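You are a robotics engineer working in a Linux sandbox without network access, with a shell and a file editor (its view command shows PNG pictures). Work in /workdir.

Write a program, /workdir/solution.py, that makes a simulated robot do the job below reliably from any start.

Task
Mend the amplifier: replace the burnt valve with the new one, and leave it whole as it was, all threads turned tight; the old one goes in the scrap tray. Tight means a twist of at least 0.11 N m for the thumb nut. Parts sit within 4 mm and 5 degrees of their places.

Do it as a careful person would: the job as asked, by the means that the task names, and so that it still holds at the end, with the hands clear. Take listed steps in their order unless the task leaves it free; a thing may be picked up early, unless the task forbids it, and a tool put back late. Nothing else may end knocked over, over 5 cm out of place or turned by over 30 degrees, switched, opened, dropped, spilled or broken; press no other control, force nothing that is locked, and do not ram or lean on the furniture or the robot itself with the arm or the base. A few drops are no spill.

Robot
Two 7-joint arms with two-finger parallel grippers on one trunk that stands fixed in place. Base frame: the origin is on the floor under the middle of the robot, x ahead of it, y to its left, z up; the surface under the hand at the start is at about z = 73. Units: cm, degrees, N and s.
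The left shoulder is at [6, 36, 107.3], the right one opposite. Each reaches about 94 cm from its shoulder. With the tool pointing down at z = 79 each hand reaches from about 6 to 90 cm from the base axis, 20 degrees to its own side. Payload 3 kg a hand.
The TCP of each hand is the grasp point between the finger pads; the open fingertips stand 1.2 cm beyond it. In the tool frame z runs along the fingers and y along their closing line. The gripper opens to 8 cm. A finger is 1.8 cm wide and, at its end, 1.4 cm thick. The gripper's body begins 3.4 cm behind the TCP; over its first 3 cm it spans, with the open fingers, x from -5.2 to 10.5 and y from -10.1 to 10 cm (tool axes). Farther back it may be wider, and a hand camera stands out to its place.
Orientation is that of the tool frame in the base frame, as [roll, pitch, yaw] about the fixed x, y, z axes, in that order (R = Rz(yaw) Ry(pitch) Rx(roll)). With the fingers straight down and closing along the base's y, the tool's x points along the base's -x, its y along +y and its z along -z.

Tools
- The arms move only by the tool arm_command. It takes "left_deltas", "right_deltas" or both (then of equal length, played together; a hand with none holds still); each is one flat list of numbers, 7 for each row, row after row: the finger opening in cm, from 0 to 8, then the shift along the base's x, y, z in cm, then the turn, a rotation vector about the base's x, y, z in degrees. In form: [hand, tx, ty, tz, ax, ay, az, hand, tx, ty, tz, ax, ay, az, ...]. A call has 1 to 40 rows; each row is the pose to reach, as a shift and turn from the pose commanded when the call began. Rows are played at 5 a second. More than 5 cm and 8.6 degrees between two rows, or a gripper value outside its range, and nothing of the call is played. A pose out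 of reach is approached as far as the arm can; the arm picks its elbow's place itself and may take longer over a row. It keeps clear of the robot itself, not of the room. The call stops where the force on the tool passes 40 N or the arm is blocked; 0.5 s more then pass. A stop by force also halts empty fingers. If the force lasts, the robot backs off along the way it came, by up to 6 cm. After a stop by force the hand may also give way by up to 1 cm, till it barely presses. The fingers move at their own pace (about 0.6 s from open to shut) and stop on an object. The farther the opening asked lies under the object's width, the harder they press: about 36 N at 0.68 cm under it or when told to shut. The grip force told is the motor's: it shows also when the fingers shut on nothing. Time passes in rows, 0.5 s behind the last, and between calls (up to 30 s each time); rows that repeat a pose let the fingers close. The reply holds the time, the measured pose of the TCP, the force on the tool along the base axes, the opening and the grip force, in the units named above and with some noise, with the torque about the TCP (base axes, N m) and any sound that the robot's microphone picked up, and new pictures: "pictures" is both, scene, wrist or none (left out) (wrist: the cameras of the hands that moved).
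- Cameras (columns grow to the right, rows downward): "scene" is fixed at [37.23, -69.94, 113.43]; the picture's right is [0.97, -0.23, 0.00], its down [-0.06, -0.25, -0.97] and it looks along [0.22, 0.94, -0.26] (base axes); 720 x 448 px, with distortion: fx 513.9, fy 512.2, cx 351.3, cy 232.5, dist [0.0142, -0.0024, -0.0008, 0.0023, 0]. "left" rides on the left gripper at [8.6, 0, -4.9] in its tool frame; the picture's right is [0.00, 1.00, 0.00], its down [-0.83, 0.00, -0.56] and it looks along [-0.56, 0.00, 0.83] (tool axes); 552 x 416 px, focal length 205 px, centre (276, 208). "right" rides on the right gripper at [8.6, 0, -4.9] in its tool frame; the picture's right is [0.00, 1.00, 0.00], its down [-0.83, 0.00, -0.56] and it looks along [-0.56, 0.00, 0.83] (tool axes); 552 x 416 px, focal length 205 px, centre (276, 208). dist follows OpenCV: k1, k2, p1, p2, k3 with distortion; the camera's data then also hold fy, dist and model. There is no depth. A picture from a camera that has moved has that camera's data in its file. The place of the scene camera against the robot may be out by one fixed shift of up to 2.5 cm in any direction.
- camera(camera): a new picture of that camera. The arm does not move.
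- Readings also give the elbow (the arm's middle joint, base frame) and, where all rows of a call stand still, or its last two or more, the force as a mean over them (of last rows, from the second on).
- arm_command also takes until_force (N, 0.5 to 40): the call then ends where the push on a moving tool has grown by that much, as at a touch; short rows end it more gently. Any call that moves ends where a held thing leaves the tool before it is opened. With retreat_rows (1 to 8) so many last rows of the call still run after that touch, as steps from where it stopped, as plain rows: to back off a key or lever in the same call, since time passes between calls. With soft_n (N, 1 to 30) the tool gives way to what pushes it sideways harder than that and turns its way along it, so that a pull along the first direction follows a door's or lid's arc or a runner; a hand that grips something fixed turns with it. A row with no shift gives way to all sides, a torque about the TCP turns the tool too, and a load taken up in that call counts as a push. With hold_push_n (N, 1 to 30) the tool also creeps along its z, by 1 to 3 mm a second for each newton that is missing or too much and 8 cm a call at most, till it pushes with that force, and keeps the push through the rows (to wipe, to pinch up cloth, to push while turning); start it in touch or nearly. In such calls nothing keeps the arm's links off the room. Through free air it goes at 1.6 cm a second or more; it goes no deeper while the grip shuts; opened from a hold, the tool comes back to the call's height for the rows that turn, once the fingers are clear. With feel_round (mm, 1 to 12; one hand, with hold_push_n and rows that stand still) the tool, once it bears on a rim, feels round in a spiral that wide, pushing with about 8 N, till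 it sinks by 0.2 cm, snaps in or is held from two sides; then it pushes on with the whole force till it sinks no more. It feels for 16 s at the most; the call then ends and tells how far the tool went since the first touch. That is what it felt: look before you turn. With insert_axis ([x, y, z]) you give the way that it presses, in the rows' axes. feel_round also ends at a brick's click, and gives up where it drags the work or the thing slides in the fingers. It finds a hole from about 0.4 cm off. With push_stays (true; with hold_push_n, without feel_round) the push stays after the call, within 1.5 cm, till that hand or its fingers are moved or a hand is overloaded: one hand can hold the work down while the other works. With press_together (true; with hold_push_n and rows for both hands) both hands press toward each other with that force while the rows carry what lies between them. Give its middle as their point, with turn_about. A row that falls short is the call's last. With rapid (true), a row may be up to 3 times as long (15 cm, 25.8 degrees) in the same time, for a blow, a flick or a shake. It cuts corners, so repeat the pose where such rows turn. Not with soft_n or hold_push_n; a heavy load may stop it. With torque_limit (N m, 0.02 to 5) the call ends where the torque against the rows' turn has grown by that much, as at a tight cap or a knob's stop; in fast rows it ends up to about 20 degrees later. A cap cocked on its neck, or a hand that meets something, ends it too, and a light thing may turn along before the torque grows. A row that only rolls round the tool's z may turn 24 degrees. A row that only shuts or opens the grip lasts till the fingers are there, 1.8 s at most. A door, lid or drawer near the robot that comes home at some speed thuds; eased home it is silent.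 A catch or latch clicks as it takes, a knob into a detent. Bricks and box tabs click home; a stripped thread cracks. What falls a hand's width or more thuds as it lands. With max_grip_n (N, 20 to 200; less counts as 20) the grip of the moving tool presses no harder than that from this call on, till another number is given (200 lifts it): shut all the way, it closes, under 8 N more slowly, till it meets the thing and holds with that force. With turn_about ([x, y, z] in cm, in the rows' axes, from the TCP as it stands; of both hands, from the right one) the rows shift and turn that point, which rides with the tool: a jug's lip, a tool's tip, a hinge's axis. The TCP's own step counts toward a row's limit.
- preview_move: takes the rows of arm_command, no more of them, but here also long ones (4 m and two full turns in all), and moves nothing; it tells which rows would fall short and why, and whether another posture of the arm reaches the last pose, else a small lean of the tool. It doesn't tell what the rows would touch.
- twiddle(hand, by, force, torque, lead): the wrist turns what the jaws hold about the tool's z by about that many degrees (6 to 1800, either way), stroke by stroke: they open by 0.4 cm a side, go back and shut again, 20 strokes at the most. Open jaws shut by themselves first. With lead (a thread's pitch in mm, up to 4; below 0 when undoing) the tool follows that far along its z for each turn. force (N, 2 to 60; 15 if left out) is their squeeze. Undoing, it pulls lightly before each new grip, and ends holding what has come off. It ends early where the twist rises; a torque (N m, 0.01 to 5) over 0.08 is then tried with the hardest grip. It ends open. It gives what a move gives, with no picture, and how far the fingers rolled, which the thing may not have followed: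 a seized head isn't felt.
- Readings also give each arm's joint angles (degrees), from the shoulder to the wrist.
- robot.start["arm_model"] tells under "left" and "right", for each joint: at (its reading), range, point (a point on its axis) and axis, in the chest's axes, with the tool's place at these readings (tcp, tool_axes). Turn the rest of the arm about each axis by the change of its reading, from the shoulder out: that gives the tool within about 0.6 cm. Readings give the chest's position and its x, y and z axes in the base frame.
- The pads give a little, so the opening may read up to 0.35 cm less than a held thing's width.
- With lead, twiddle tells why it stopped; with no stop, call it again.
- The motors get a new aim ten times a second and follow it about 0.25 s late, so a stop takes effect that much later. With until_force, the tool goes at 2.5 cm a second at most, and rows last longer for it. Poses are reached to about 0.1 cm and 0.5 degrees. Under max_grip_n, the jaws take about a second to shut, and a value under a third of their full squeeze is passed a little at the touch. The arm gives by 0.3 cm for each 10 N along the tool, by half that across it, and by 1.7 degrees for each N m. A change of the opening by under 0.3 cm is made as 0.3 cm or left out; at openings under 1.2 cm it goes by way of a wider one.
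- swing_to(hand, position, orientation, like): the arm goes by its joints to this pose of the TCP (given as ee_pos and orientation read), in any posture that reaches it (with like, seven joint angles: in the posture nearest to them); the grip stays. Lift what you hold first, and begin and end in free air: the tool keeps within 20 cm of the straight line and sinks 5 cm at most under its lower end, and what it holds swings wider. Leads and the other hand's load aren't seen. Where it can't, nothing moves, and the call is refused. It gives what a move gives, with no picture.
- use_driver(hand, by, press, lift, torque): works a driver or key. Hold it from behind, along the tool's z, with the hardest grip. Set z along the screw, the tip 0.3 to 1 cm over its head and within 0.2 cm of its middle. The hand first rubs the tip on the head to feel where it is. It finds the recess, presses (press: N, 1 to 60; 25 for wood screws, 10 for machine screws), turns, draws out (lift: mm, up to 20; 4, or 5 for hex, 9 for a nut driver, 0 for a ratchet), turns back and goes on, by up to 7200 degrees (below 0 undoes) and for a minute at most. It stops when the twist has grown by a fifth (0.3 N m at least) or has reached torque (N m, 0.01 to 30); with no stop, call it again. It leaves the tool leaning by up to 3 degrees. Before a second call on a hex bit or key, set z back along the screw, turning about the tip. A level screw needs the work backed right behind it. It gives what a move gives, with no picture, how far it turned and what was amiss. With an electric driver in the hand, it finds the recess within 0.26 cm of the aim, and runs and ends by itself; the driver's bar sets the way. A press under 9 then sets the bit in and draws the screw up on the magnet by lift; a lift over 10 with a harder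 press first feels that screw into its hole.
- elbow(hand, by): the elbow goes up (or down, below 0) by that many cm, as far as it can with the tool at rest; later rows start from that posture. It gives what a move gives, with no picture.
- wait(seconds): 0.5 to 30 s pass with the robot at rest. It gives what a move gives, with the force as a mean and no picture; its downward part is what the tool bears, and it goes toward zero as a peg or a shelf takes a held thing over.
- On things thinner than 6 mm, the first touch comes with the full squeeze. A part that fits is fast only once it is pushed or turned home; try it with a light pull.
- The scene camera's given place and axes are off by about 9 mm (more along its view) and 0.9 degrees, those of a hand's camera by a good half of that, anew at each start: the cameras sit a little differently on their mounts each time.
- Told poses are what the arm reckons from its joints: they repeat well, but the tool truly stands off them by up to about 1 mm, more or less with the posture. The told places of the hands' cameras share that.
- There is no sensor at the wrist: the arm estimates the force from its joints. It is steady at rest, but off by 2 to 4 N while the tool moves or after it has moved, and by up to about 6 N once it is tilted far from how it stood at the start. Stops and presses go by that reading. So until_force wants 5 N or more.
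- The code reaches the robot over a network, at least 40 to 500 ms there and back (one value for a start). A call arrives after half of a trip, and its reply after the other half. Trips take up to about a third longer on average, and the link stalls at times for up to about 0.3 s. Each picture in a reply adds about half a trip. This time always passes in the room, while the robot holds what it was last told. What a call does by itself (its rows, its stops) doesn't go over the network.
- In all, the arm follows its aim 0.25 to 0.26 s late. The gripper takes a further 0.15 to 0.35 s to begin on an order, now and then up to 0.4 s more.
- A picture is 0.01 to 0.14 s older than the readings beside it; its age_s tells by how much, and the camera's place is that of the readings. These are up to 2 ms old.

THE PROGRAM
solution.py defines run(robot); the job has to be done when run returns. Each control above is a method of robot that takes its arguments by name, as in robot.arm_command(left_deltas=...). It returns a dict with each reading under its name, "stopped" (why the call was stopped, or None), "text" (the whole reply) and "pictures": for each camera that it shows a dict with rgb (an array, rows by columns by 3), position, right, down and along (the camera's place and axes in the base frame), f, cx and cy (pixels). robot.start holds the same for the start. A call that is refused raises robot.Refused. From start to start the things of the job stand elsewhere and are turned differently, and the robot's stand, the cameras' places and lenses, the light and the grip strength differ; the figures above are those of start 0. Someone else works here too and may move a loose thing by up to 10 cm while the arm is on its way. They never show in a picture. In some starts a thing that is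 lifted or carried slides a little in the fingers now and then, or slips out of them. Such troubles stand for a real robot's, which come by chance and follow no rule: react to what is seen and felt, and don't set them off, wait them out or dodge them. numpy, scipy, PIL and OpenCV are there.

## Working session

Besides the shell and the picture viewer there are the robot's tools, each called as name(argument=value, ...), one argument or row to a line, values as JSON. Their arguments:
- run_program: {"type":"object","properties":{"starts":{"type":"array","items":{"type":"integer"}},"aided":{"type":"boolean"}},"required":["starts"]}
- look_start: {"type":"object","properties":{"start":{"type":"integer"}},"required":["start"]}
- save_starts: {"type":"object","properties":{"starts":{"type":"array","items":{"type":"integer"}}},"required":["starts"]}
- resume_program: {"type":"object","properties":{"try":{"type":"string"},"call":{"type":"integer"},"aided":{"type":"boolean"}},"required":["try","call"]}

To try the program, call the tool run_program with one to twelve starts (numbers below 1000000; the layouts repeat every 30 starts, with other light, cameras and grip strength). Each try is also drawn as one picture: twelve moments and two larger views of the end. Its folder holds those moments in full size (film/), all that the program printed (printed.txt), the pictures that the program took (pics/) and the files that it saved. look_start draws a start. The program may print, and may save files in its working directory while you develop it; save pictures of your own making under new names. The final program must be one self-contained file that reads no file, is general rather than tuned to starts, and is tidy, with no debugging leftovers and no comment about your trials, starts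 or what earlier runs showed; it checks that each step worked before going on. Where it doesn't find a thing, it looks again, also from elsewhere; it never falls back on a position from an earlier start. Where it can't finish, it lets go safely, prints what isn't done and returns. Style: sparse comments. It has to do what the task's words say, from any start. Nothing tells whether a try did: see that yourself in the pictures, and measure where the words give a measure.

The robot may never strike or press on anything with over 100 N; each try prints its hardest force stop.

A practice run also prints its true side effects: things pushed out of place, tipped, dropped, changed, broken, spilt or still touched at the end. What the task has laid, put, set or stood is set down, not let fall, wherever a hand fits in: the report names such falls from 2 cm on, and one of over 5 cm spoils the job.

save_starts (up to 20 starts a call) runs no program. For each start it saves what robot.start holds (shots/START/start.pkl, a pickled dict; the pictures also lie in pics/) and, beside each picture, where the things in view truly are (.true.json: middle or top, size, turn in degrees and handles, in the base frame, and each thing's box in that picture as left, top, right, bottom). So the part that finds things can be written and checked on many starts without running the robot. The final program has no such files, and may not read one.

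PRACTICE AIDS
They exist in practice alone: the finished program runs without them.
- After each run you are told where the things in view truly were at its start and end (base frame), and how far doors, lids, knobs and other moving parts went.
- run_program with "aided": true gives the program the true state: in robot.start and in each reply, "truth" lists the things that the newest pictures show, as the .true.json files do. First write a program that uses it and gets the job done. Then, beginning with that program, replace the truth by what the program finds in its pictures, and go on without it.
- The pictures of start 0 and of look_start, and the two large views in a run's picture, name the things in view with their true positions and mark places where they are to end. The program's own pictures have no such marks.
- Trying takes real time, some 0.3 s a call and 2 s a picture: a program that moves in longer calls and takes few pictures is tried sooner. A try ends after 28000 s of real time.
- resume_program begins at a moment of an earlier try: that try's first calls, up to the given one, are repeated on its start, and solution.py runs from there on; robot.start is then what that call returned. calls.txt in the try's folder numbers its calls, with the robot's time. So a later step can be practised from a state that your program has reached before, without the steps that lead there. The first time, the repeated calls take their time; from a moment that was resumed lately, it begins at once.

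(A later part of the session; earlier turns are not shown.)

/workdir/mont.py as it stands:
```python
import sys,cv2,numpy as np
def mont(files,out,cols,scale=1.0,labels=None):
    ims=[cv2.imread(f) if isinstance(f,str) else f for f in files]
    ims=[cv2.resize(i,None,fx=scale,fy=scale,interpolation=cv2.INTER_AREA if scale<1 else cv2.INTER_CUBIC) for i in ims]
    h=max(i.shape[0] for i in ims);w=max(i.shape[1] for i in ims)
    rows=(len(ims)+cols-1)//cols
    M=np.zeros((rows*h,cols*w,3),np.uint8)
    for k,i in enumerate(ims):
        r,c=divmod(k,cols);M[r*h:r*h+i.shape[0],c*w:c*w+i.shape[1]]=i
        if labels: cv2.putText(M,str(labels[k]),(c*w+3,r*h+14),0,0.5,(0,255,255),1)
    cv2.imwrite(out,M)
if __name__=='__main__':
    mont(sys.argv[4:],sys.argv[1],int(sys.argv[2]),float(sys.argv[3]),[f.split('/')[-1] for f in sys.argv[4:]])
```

```bash
cd /workdir && for s in 0 2 3 8; do grep -o "gf [0-9.]*" runs/014_start$s/log.txt | tail -1; grep -v "^ r" runs/014_start$s/log.txt | tr -d '[]' > /tmp/l$s; done; paste /tmp/l0 /tmp/l2 /tmp/l3 /tmp/l8 | column -t -s$'\t'; grep "^ r" runs/014_start0/log.txt
```

```text
gf 36.0
gf 17.7
gf 34.2
gf 19.6
 r t 5.3 p [55.81  0.19 98.01] rpy [-179.9, -0.1, -90.0] gap 2.99 gf 0.0 F [ 0.6  0.4 -0.1] T [-0.03  0.03 -0.18] q [19, 18, 19, 110, -7, 54, -49] 
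 r t 7.2 p [55.8   0.21 90.28] rpy [-179.9, -0.1, -90.0] gap 2.99 gf 0.0 F [-0.1  0.8  1.8] T [-0.06 -0.12 -0.24] q [20, 25, 17, 112, -10, 44, -47] 
 r t 30.1 p [55.8   0.19 90.36] rpy [-180.0, -0.1, -90.0] gap 1.84 gf 36.0 F [-0.6  1.8  0.3] T [-0.19 -0.22 -0.21] q [20, 25, 17, 112, -10, 44, -47] bash: column: command not found
```

```bash
paste /tmp/l0 /tmp/l2 /tmp/l3 /tmp/l8 | expand -t 28
```

```text
case 0                      case 1                      case 2                      case 5
free                        free                        free                        free
5 -84.9 -0.25 -90.0         5 -85.0 -0.04 -90.0         5 -85.2 0.26 -90.0          5 -85.3 0.06 -90.0 
5 -80.1 -0.26 -90.0         5 -80.1 0.01 -90.0          5 -80.0 0.08 -90.0          5 -80.0 0.2 -90.0 
-5 -85.0 -0.2 -90.0         -5 -84.8 -0.03 -90.0        -5 -84.9 0.25 -90.0         -5 -85.0 0.06 -90.0 
-5 -90.0 -0.21 -90.0        -5 -89.7 -0.06 -90.0        -5 -89.9 0.36 -90.0         -5 -89.8 0.14 -90.0 
2 -88.0 -0.31 -88.0         2 -88.0 -0.08 -88.0         2 -88.2 0.28 -88.0          2 -88.1 0.2 -88.0 
2 -85.9 -0.22 -86.0         2 -85.9 -0.1 -86.0          2 -86.0 0.16 -86.0          2 -86.1 0.13 -86.0 
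2 -84.2 -0.28 -84.0         2 -84.1 -0.07 -85.0         2 -84.2 0.15 -84.0          2 -84.1 0.11 -84.0 
4 -80.2 -0.18 -80.0         4 -80.0 -0.06 -80.0         4 -79.9 0.03 -80.0          4 -80.0 0.06 -80.0 
4 -76.2 -0.48 -76.0         4 -75.9 -0.07 -76.0         4 -76.2 0.04 -76.0          4 -76.0 0.15 -76.0 
8 -68.1 -0.27 -68.0         8 -68.0 0.01 -68.0          8 -67.8 0.09 -68.0          8 -67.9 0.18 -68.0 
8 -60.2 -0.22 -60.0         8 -59.9 -0.02 -60.0         8 -60.2 0.2 -60.0           8 -59.9 0.18 -60.0 
16 -44.1 -0.22 -44.0        16 -43.9 -0.02 -44.0        16 -44.0 0.01 -44.0         16 -43.9 0.07 -44.0 
-8 -52.1 -0.3 -52.0         -8 -51.8 -0.08 -52.0        -8 -51.8 0.08 -52.0         -8 -51.6 0.07 -52.0 
-8 -59.8 -0.27 -60.0        -8 -60.0 -0.12 -60.0        -8 -60.0 0.07 -60.0         -8 -60.0 0.03 -60.0 
-8 -67.9 -0.46 -68.0        -8 -67.9 -0.21 -68.0        -8 -68.1 -0.05 -68.0        -8 -68.1 0.14 -68.0 
-6 -73.8 -0.28 -74.0        -6 -73.8 -0.11 -74.0        -6 -73.9 0.05 -74.0         -6 -74.2 0.13 -74.0 
-6 -80.0 -0.14 -80.0        -6 -79.6 -0.12 -80.0        -6 -79.9 -0.02 -80.0        -6 -79.9 0.13 -80.0 
-4 -83.8 -0.24 -84.0        -4 -84.0 -0.08 -84.0        -4 -83.9 0.06 -84.0         -4 -83.8 0.2 -84.0 
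-4 -87.9 -0.26 -88.0        -4 -87.9 -0.15 -88.0        -4 -87.9 0.06 -88.0         -4 -87.8 0.16 -88.0 
-4 -92.0 -0.24 -92.0        -4 -91.8 -0.12 -92.0        -4 -92.0 0.08 -92.0         -4 -92.0 0.14 -92.0 
-4 -95.8 -0.32 -96.0        -4 -96.0 -0.12 -95.0        -4 -95.9 0.04 -96.0         -4 -95.8 0.14 -95.0 
-4 -99.9 -0.25 -99.0        -4 -99.7 -0.1 -98.0         -4 -100.0 0.07 -100.0       -4 -100.0 0.16 -98.0 
-8 -107.9 -0.25 -106.0      -8 -107.8 -0.07 -103.0      -8 -107.9 0.06 -106.0       -8 -107.8 0.12 -104.0 
-8 -115.7 -0.19 -113.0      -8 -116.1 -0.2 -103.0       -8 -115.8 0.25 -113.0       -8 -115.7 0.04 -104.0 
-16 -131.9 -0.2 -118.0      -16 -131.8 -0.2 -103.0      -16 -132.0 0.43 -118.0      -16 -132.4 0.01 -104.0 
-32 -163.9 -0.13 -119.0     -32 -164.1 -0.05 -103.0     -32 -163.8 0.18 -118.0      -32 -163.9 0.04 -104.0 
open -0.23 -119.0           open -0.06 -103.0           open 0.15 -118.0            open 0.08 -104.0
```

```bash
cd /workdir && ls runs/013_start0/pics | grep png | tr '\n' ' '; echo; grep camera runs/013_start0/calls.txt | tr '\n' ';'; echo; ls runs/014_start0/pics | grep png | tr '\n' ' '; echo; grep -c camera runs/014_start0/calls.txt; ls runs/014_start0; cat runs/014_start0/pics/$(ls runs/014_start0/pics | grep json | tail -1); python3 - <<'EOF'
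import pickle
for s in range(0,30,3):
    d=pickle.load(open(f'shots/{s}/start.pkl','rb'))
    print(s,d['left_ee_pos'],d['left_orientation'],d['right_ee_pos'],d['right_orientation'])
EOF
```

```text
000_left.png 000_right.png 000_scene.png 024_right.png 036_right.png 042_right.png 046_right.png 062_right.png 065_right.png 080_right.png 
14 67.5 s camera;25 77.5 s camera;29 85.3 s camera;32 92.8 s camera;43 130.1 s camera;45 159.6 s camera;59 175.9 s camera;
000_left.png 000_right.png 000_scene.png 011_right.png 018_right.png 025_right.png 032_right.png 040_right.png 047_right.png 054_right.png 061_right.png 068_right.png 075_right.png 082_right.png 089_right.png 096_right.png 103_right.png 110_right.png 117_right.png 124_right.png 131_right.png 138_right.png 145_right.png 152_right.png 158_right.png 165_right.png 172_right.png 179_right.png 185_right.png 192_right.png 
27
calls.txt
film
film.png
log.txt
pics
printed.txt
solution.py
{"position": [47.55, -2.25, 95.27], "right": [-0.2762, 0.9612, -0.0005], "down": [0.7952, 0.2288, 0.5615], "along": [0.5398, 0.1546, -0.8275], "f": 205.4, "cx": 276.0, "cy": 208.0, "age_s": 0.044}0 [47.36, 21.18, 117.92] [180.0, 0.0, -179.9] [66.59, -14.75, 110.88] [-180.0, 0.0, 180.0]
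3 [45.72, 24.26, 114.03] [180.0, 0.0, 180.0] [58.08, -19.03, 111.98] [-179.9, 0.1, -180.0]
6 [46.21, 32.49, 114.57] [-180.0, 0.0, -179.9] [60.83, -11.55, 112.9] [180.0, 0.0, 180.0]
9 [51.51, 18.53, 117.29] [-180.0, 0.0, 180.0] [52.1, -21.07, 115.54] [180.0, 0.0, -180.0]
12 [58.6, 35.24, 113.2] [-180.0, 0.0, -179.9] [58.98, -13.1, 116.14] [180.0, 0.0, 180.0]
15 [53.22, 23.29, 117.83] [180.0, 0.1, -179.9] [56.23, -24.71, 111.59] [180.0, 0.0, -179.9]
18 [56.37, 36.81, 113.87] [180.0, 0.0, 180.0] [61.73, -14.34, 113.65] [180.0, 0.0, -179.8]
21 [52.96, 32.87, 112.09] [-179.9, 0.0, 180.0] [55.85, -17.46, 116.4] [-180.0, 0.0, 179.9]
24 [57.9, 26.25, 112.42] [180.0, 0.0, -180.0] [52.4, -27.69, 114.95] [-180.0, 0.0, -180.0]
27 [59.63, 14.85, 117.08] [180.0, 0.0, -180.0] [52.15, -25.33, 109.34] [180.0, 0.0, -179.9]
```

View /workdir/v/a.png

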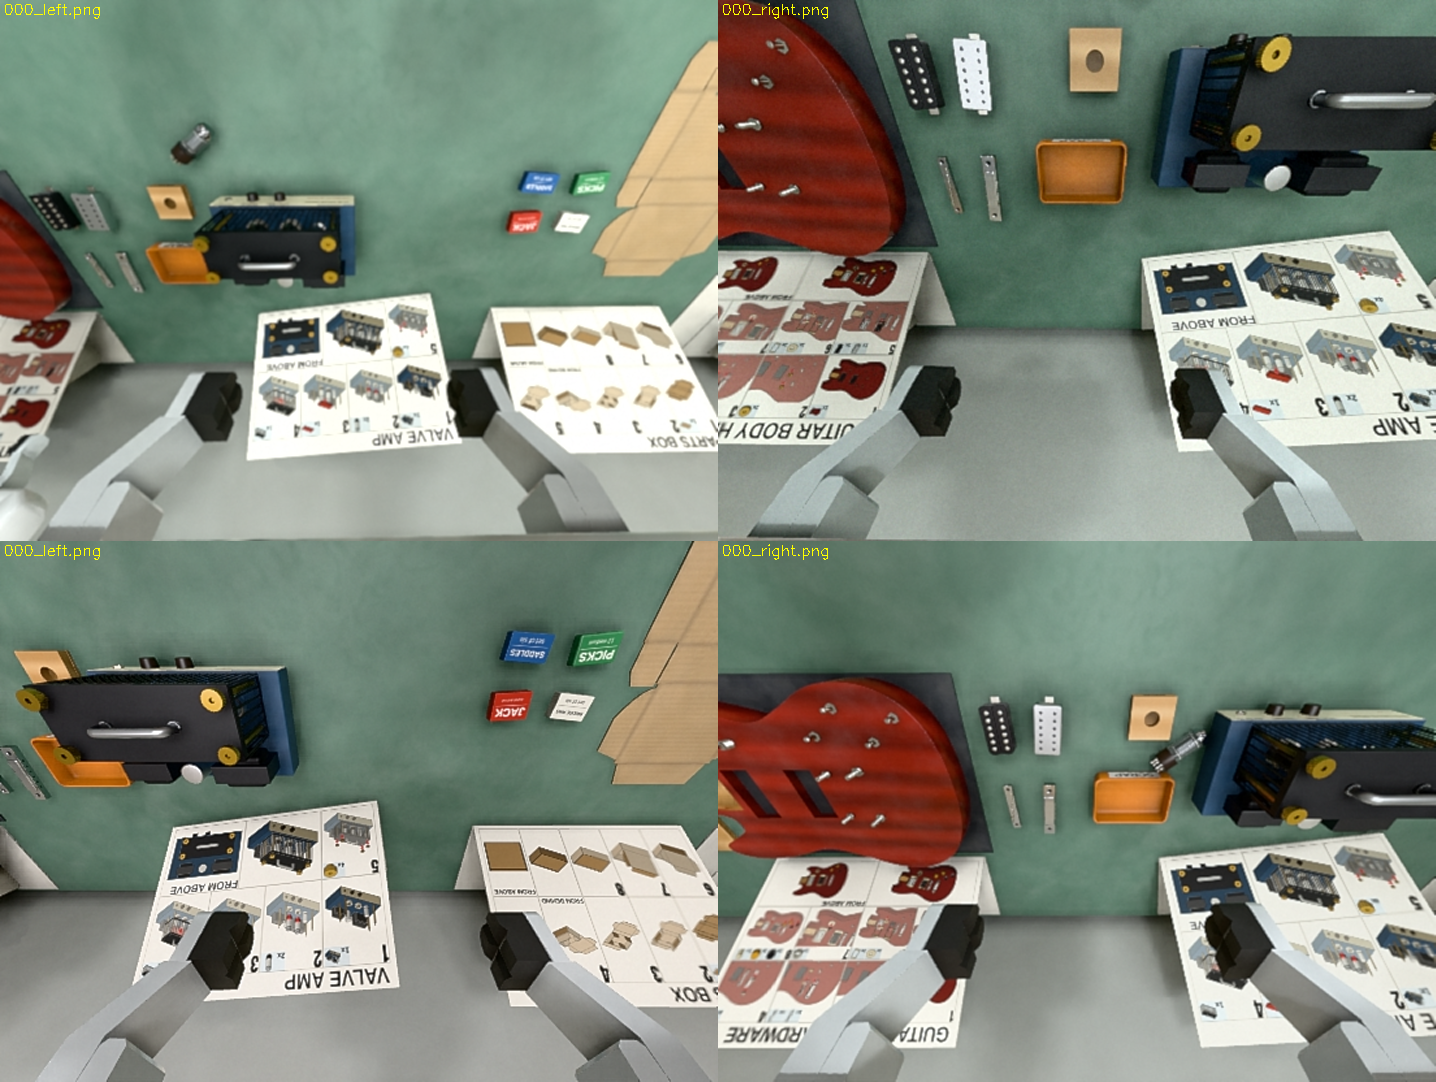

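```bash
cd /workdir
python3 - <<'EOF'
import pickle,json,numpy as np,cv2
from mont import mont
ims=[]
for s in range(30):
    d=pickle.load(open(f'shots/{s}/start.pkl','rb'))
    out=[]
    for c in ('left','right'):
        P=d['pictures'][c]; rgb=P['rgb']
        A=np.array([P['right'],P['down'],P['along']]); 
        def pr(p):
            q=A@(np.array(p)-P['position']); return np.array([P['cx'],P['cy']])+P['f']*q[:2]/q[2]
        T=json.load(open(f'shots/{s}/pics/000_{c}.true.json'))['things']
        hsv=cv2.cvtColor(rgb,cv2.COLOR_RGB2HSV)
        g=(hsv[...,0]>55)&(hsv[...,0]<95)&(hsv[...,1]>30)
        bench=np.median(rgb[g],0)
        cols=[]
        for t in T:
            if t['name']=='thumb nut':
                u=pr(t['centre']).astype(int)
                w=hsv[max(0,u[1]-10):u[1]+10,max(0,u[0]-10):u[0]+10].reshape(-1,3); w=w[(w[:,1]>120)&(w[:,2]>70)&(w[:,0]<35)&(w[:,0]>18)]
                if len(w): cols.append(np.median(w,0))
        tr=None
        for t in T:
            if t['name']=='scrap tray':
                u=pr(t['centre']).astype(int); tr=hsv[u[1],min(u[0],551)]
        hp=rgb.astype(float)-cv2.GaussianBlur(rgb.astype(float),(0,0),2)
        out.append('%s %s nz%.1f nut%s tr%s'%(bench.astype(int),np.median(hsv[g],0).astype(int),1.48*np.median(abs(hp[g])),np.mean(cols,0).astype(int) if cols else None,tr))
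        if c=='left': ims.append(rgb[...,::-1].copy())
    print(s,' | '.join(out))
mont(ims,'v/a.png',6,0.5)
EOF
```

```text
0 [116 149 130] [ 72  58 149] nz1.0 nut[ 22 206 153] tr[ 16 227 199] | [ 80 109  93] [ 74  65 109] nz2.5 nut[ 23 173 149] tr[ 14 187 185]
1 [107 132 106] [ 60  51 132] nz1.3 nut[ 21 202 161] trNone | [ 84 105  82] [ 57  57 105] nz2.4 nut[ 21 199 151] trNone
2 [ 84 108  90] [ 67  57 108] nz2.2 nut[ 22 212 131] trNone | [ 86 116  99] [ 73  65 116] nz1.9 nut[ 23 206 123] trNone
3 [113 145 126] [ 72  56 145] nz1.1 nut[ 22 200 162] tr[ 15 206 231] | [105 130 112] [ 69  49 130] nz2.4 nut[ 22 196 148] tr[ 13 185 219]
4 [100 125 111] [ 74  53 125] nz1.2 nut[ 22 197 147] tr[ 22 226 116] | [108 129 109] [ 63  44 129] nz2.4 nut[ 21 195 163] tr[ 13 198 234]
5 [113 137 116] [ 64  45 137] nz1.3 nut[ 21 193 156] tr[ 13 186 247] | [123 145 122] [ 59  41 145] nz1.1 nut[ 21 198 171] tr[ 12 168 255]
6 [ 99 128 110] [ 72  59 128] nz1.5 nut[ 22 204 134] tr[ 15 215 205] | [ 96 125 106] [ 71  59 125] nz1.3 nut[ 23 190 154] tr[ 14 187 219]
7 [ 96 122 101] [ 67  56 122] nz2.0 nut[ 22 219 128] tr[30 11 24] | [ 95 119  98] [ 65  52 119] nz1.6 nut[ 22 191 168] tr[ 14 206 210]
8 [109 147 130] [ 77  66 147] nz1.1 nut[ 23 195 152] tr[ 15 197 226] | [ 96 123 105] [ 70  57 123] nz2.4 nut[ 22 191 145] tr[ 15 200 200]
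9 [ 79 105  96] [ 80  62 105] nz1.1 nut[ 22 197 120] tr[ 14 201 174] | [111 145 143] [ 88  60 146] nz1.1 nut[ 22 177 174] tr[ 13 173 238]
10 [ 88 113  93] [ 67  58 113] nz2.0 nut[ 22 208 147] trNone | [ 94 126 106] [ 71  64 126] nz1.2 nut[ 23 182 163] trNone
11 [116 141 117] [ 61  47 141] nz1.2 nut[ 21 211 162] tr[ 15 219 226] | [104 125 105] [ 61  45 125] nz1.2 nut[ 21 198 151] tr[ 14 208 207]
12 [ 88 112  92] [ 65  54 112] nz2.6 nut[ 22 211 126] tr[ 15 218 187] | [ 99 121  98] [ 59  49 121] nz1.9 nut[ 21 211 154] tr[ 13 196 219]
13 [107 138 122] [ 74  59 138] nz1.5 nut[ 22 208 140] tr[110  19  41] | [116 151 132] [ 74  58 151] nz2.2 nut[ 23 194 172] tr[ 15 202 235]
14 [126 154 128] [ 63  48 154] nz2.7 nut[ 21 188 175] tr[ 15 222 226] | [121 144 118] [ 57  47 144] nz1.6 nut[ 20 154 233] tr[ 14 199 231]
15 [106 137 124] [ 77  59 137] nz2.2 nut[ 22 186 194] tr[ 13 186 244] | [ 91 121 110] [ 80  63 121] nz1.3 nut[ 23 195 142] tr[ 14 187 219]
16 [108 142 128] [ 78  63 142] nz3.1 nut[ 23 180 150] tr[ 15 202 230] | [ 99 131 118] [ 78  61 131] nz2.9 nut[ 23 161 205] tr[ 13 164 232]
17 [107 141 127] [ 77  63 141] nz1.0 nut[ 22 192 151] tr[ 15 199 211] | [113 146 130] [ 76  56 146] nz1.1 nut[ 22 189 155] tr[ 13 167 244]
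18 [ 97 125 114] [ 78  58 125] nz2.4 nut[ 22 198 144] tr[ 14 211 174] | [ 88 115 103] [ 77  60 115] nz1.5 nut[ 23 192 143] tr[ 14 186 204]
19 [101 126 110] [ 71  50 126] nz1.3 nut[ 21 199 148] trNone | [ 93 120 104] [ 72  56 120] nz2.1 nut[ 22 190 153] trNone
20 [114 145 127] [ 72  56 145] nz1.3 nut[ 22 200 163] tr[ 17 201 213] | [110 138 118] [ 69  53 138] nz1.1 nut[ 22 187 169] tr[ 14 202 215]
21 [ 79 105  99] [ 82  64 105] nz2.1 nut[ 22 208 105] trNone | [100 133 124] [ 82  63 133] nz1.4 nut[ 23 181 156] trNone
22 [109 137 121] [ 73  53 137] nz2.7 nut[ 21 203 161] tr[ 22 226 132] | [ 90 112  98] [ 71  50 112] nz1.3 nut[ 21 199 157] tr[ 14 202 201]
23 [107 141 125] [ 76  59 141] nz2.4 nut[ 22 196 148] trNone | [116 145 121] [ 66  50 145] nz1.0 nut[ 21 188 160] trNone
24 [ 95 120 111] [ 80  54 120] nz1.1 nut[ 21 191 151] tr[ 22 202  67] | [114 145 132] [ 77  54 145] nz1.1 nut[ 22 191 143] tr[ 13 168 240]
25 [ 97 122 106] [ 72  53 122] nz1.3 nut[ 21 195 165] tr[120   8  33] | [102 131 114] [ 73  55 131] nz1.1 nut[ 22 206 123] tr[ 14 191 232]
26 [ 76 104  96] [ 82  70 104] nz2.6 nut[ 22 216 108] trNone | [ 98 128 118] [ 80  60 128] nz1.2 nut[ 23 204 126] trNone
27 [109 139 123] [ 74  56 139] nz1.8 nut[ 22 184 147] tr[ 19 225 163] | [ 93 122 108] [ 77  61 122] nz1.0 nut[ 23 187 148] tr[ 15 196 207]
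28 [ 97 123 110] [ 76  54 123] nz1.3 nut[ 21 188 146] tr[ 14 205 203] | [ 89 112 100] [ 74  52 112] nz2.8 nut[ 21 186 161] tr[ 13 195 191]
29 [108 136 116] [ 68  53 136] nz1.4 nut[ 22 207 149] trNone | [112 134 118] [ 68  41 134] nz2.0 nut[ 21 191 167] trNone
```

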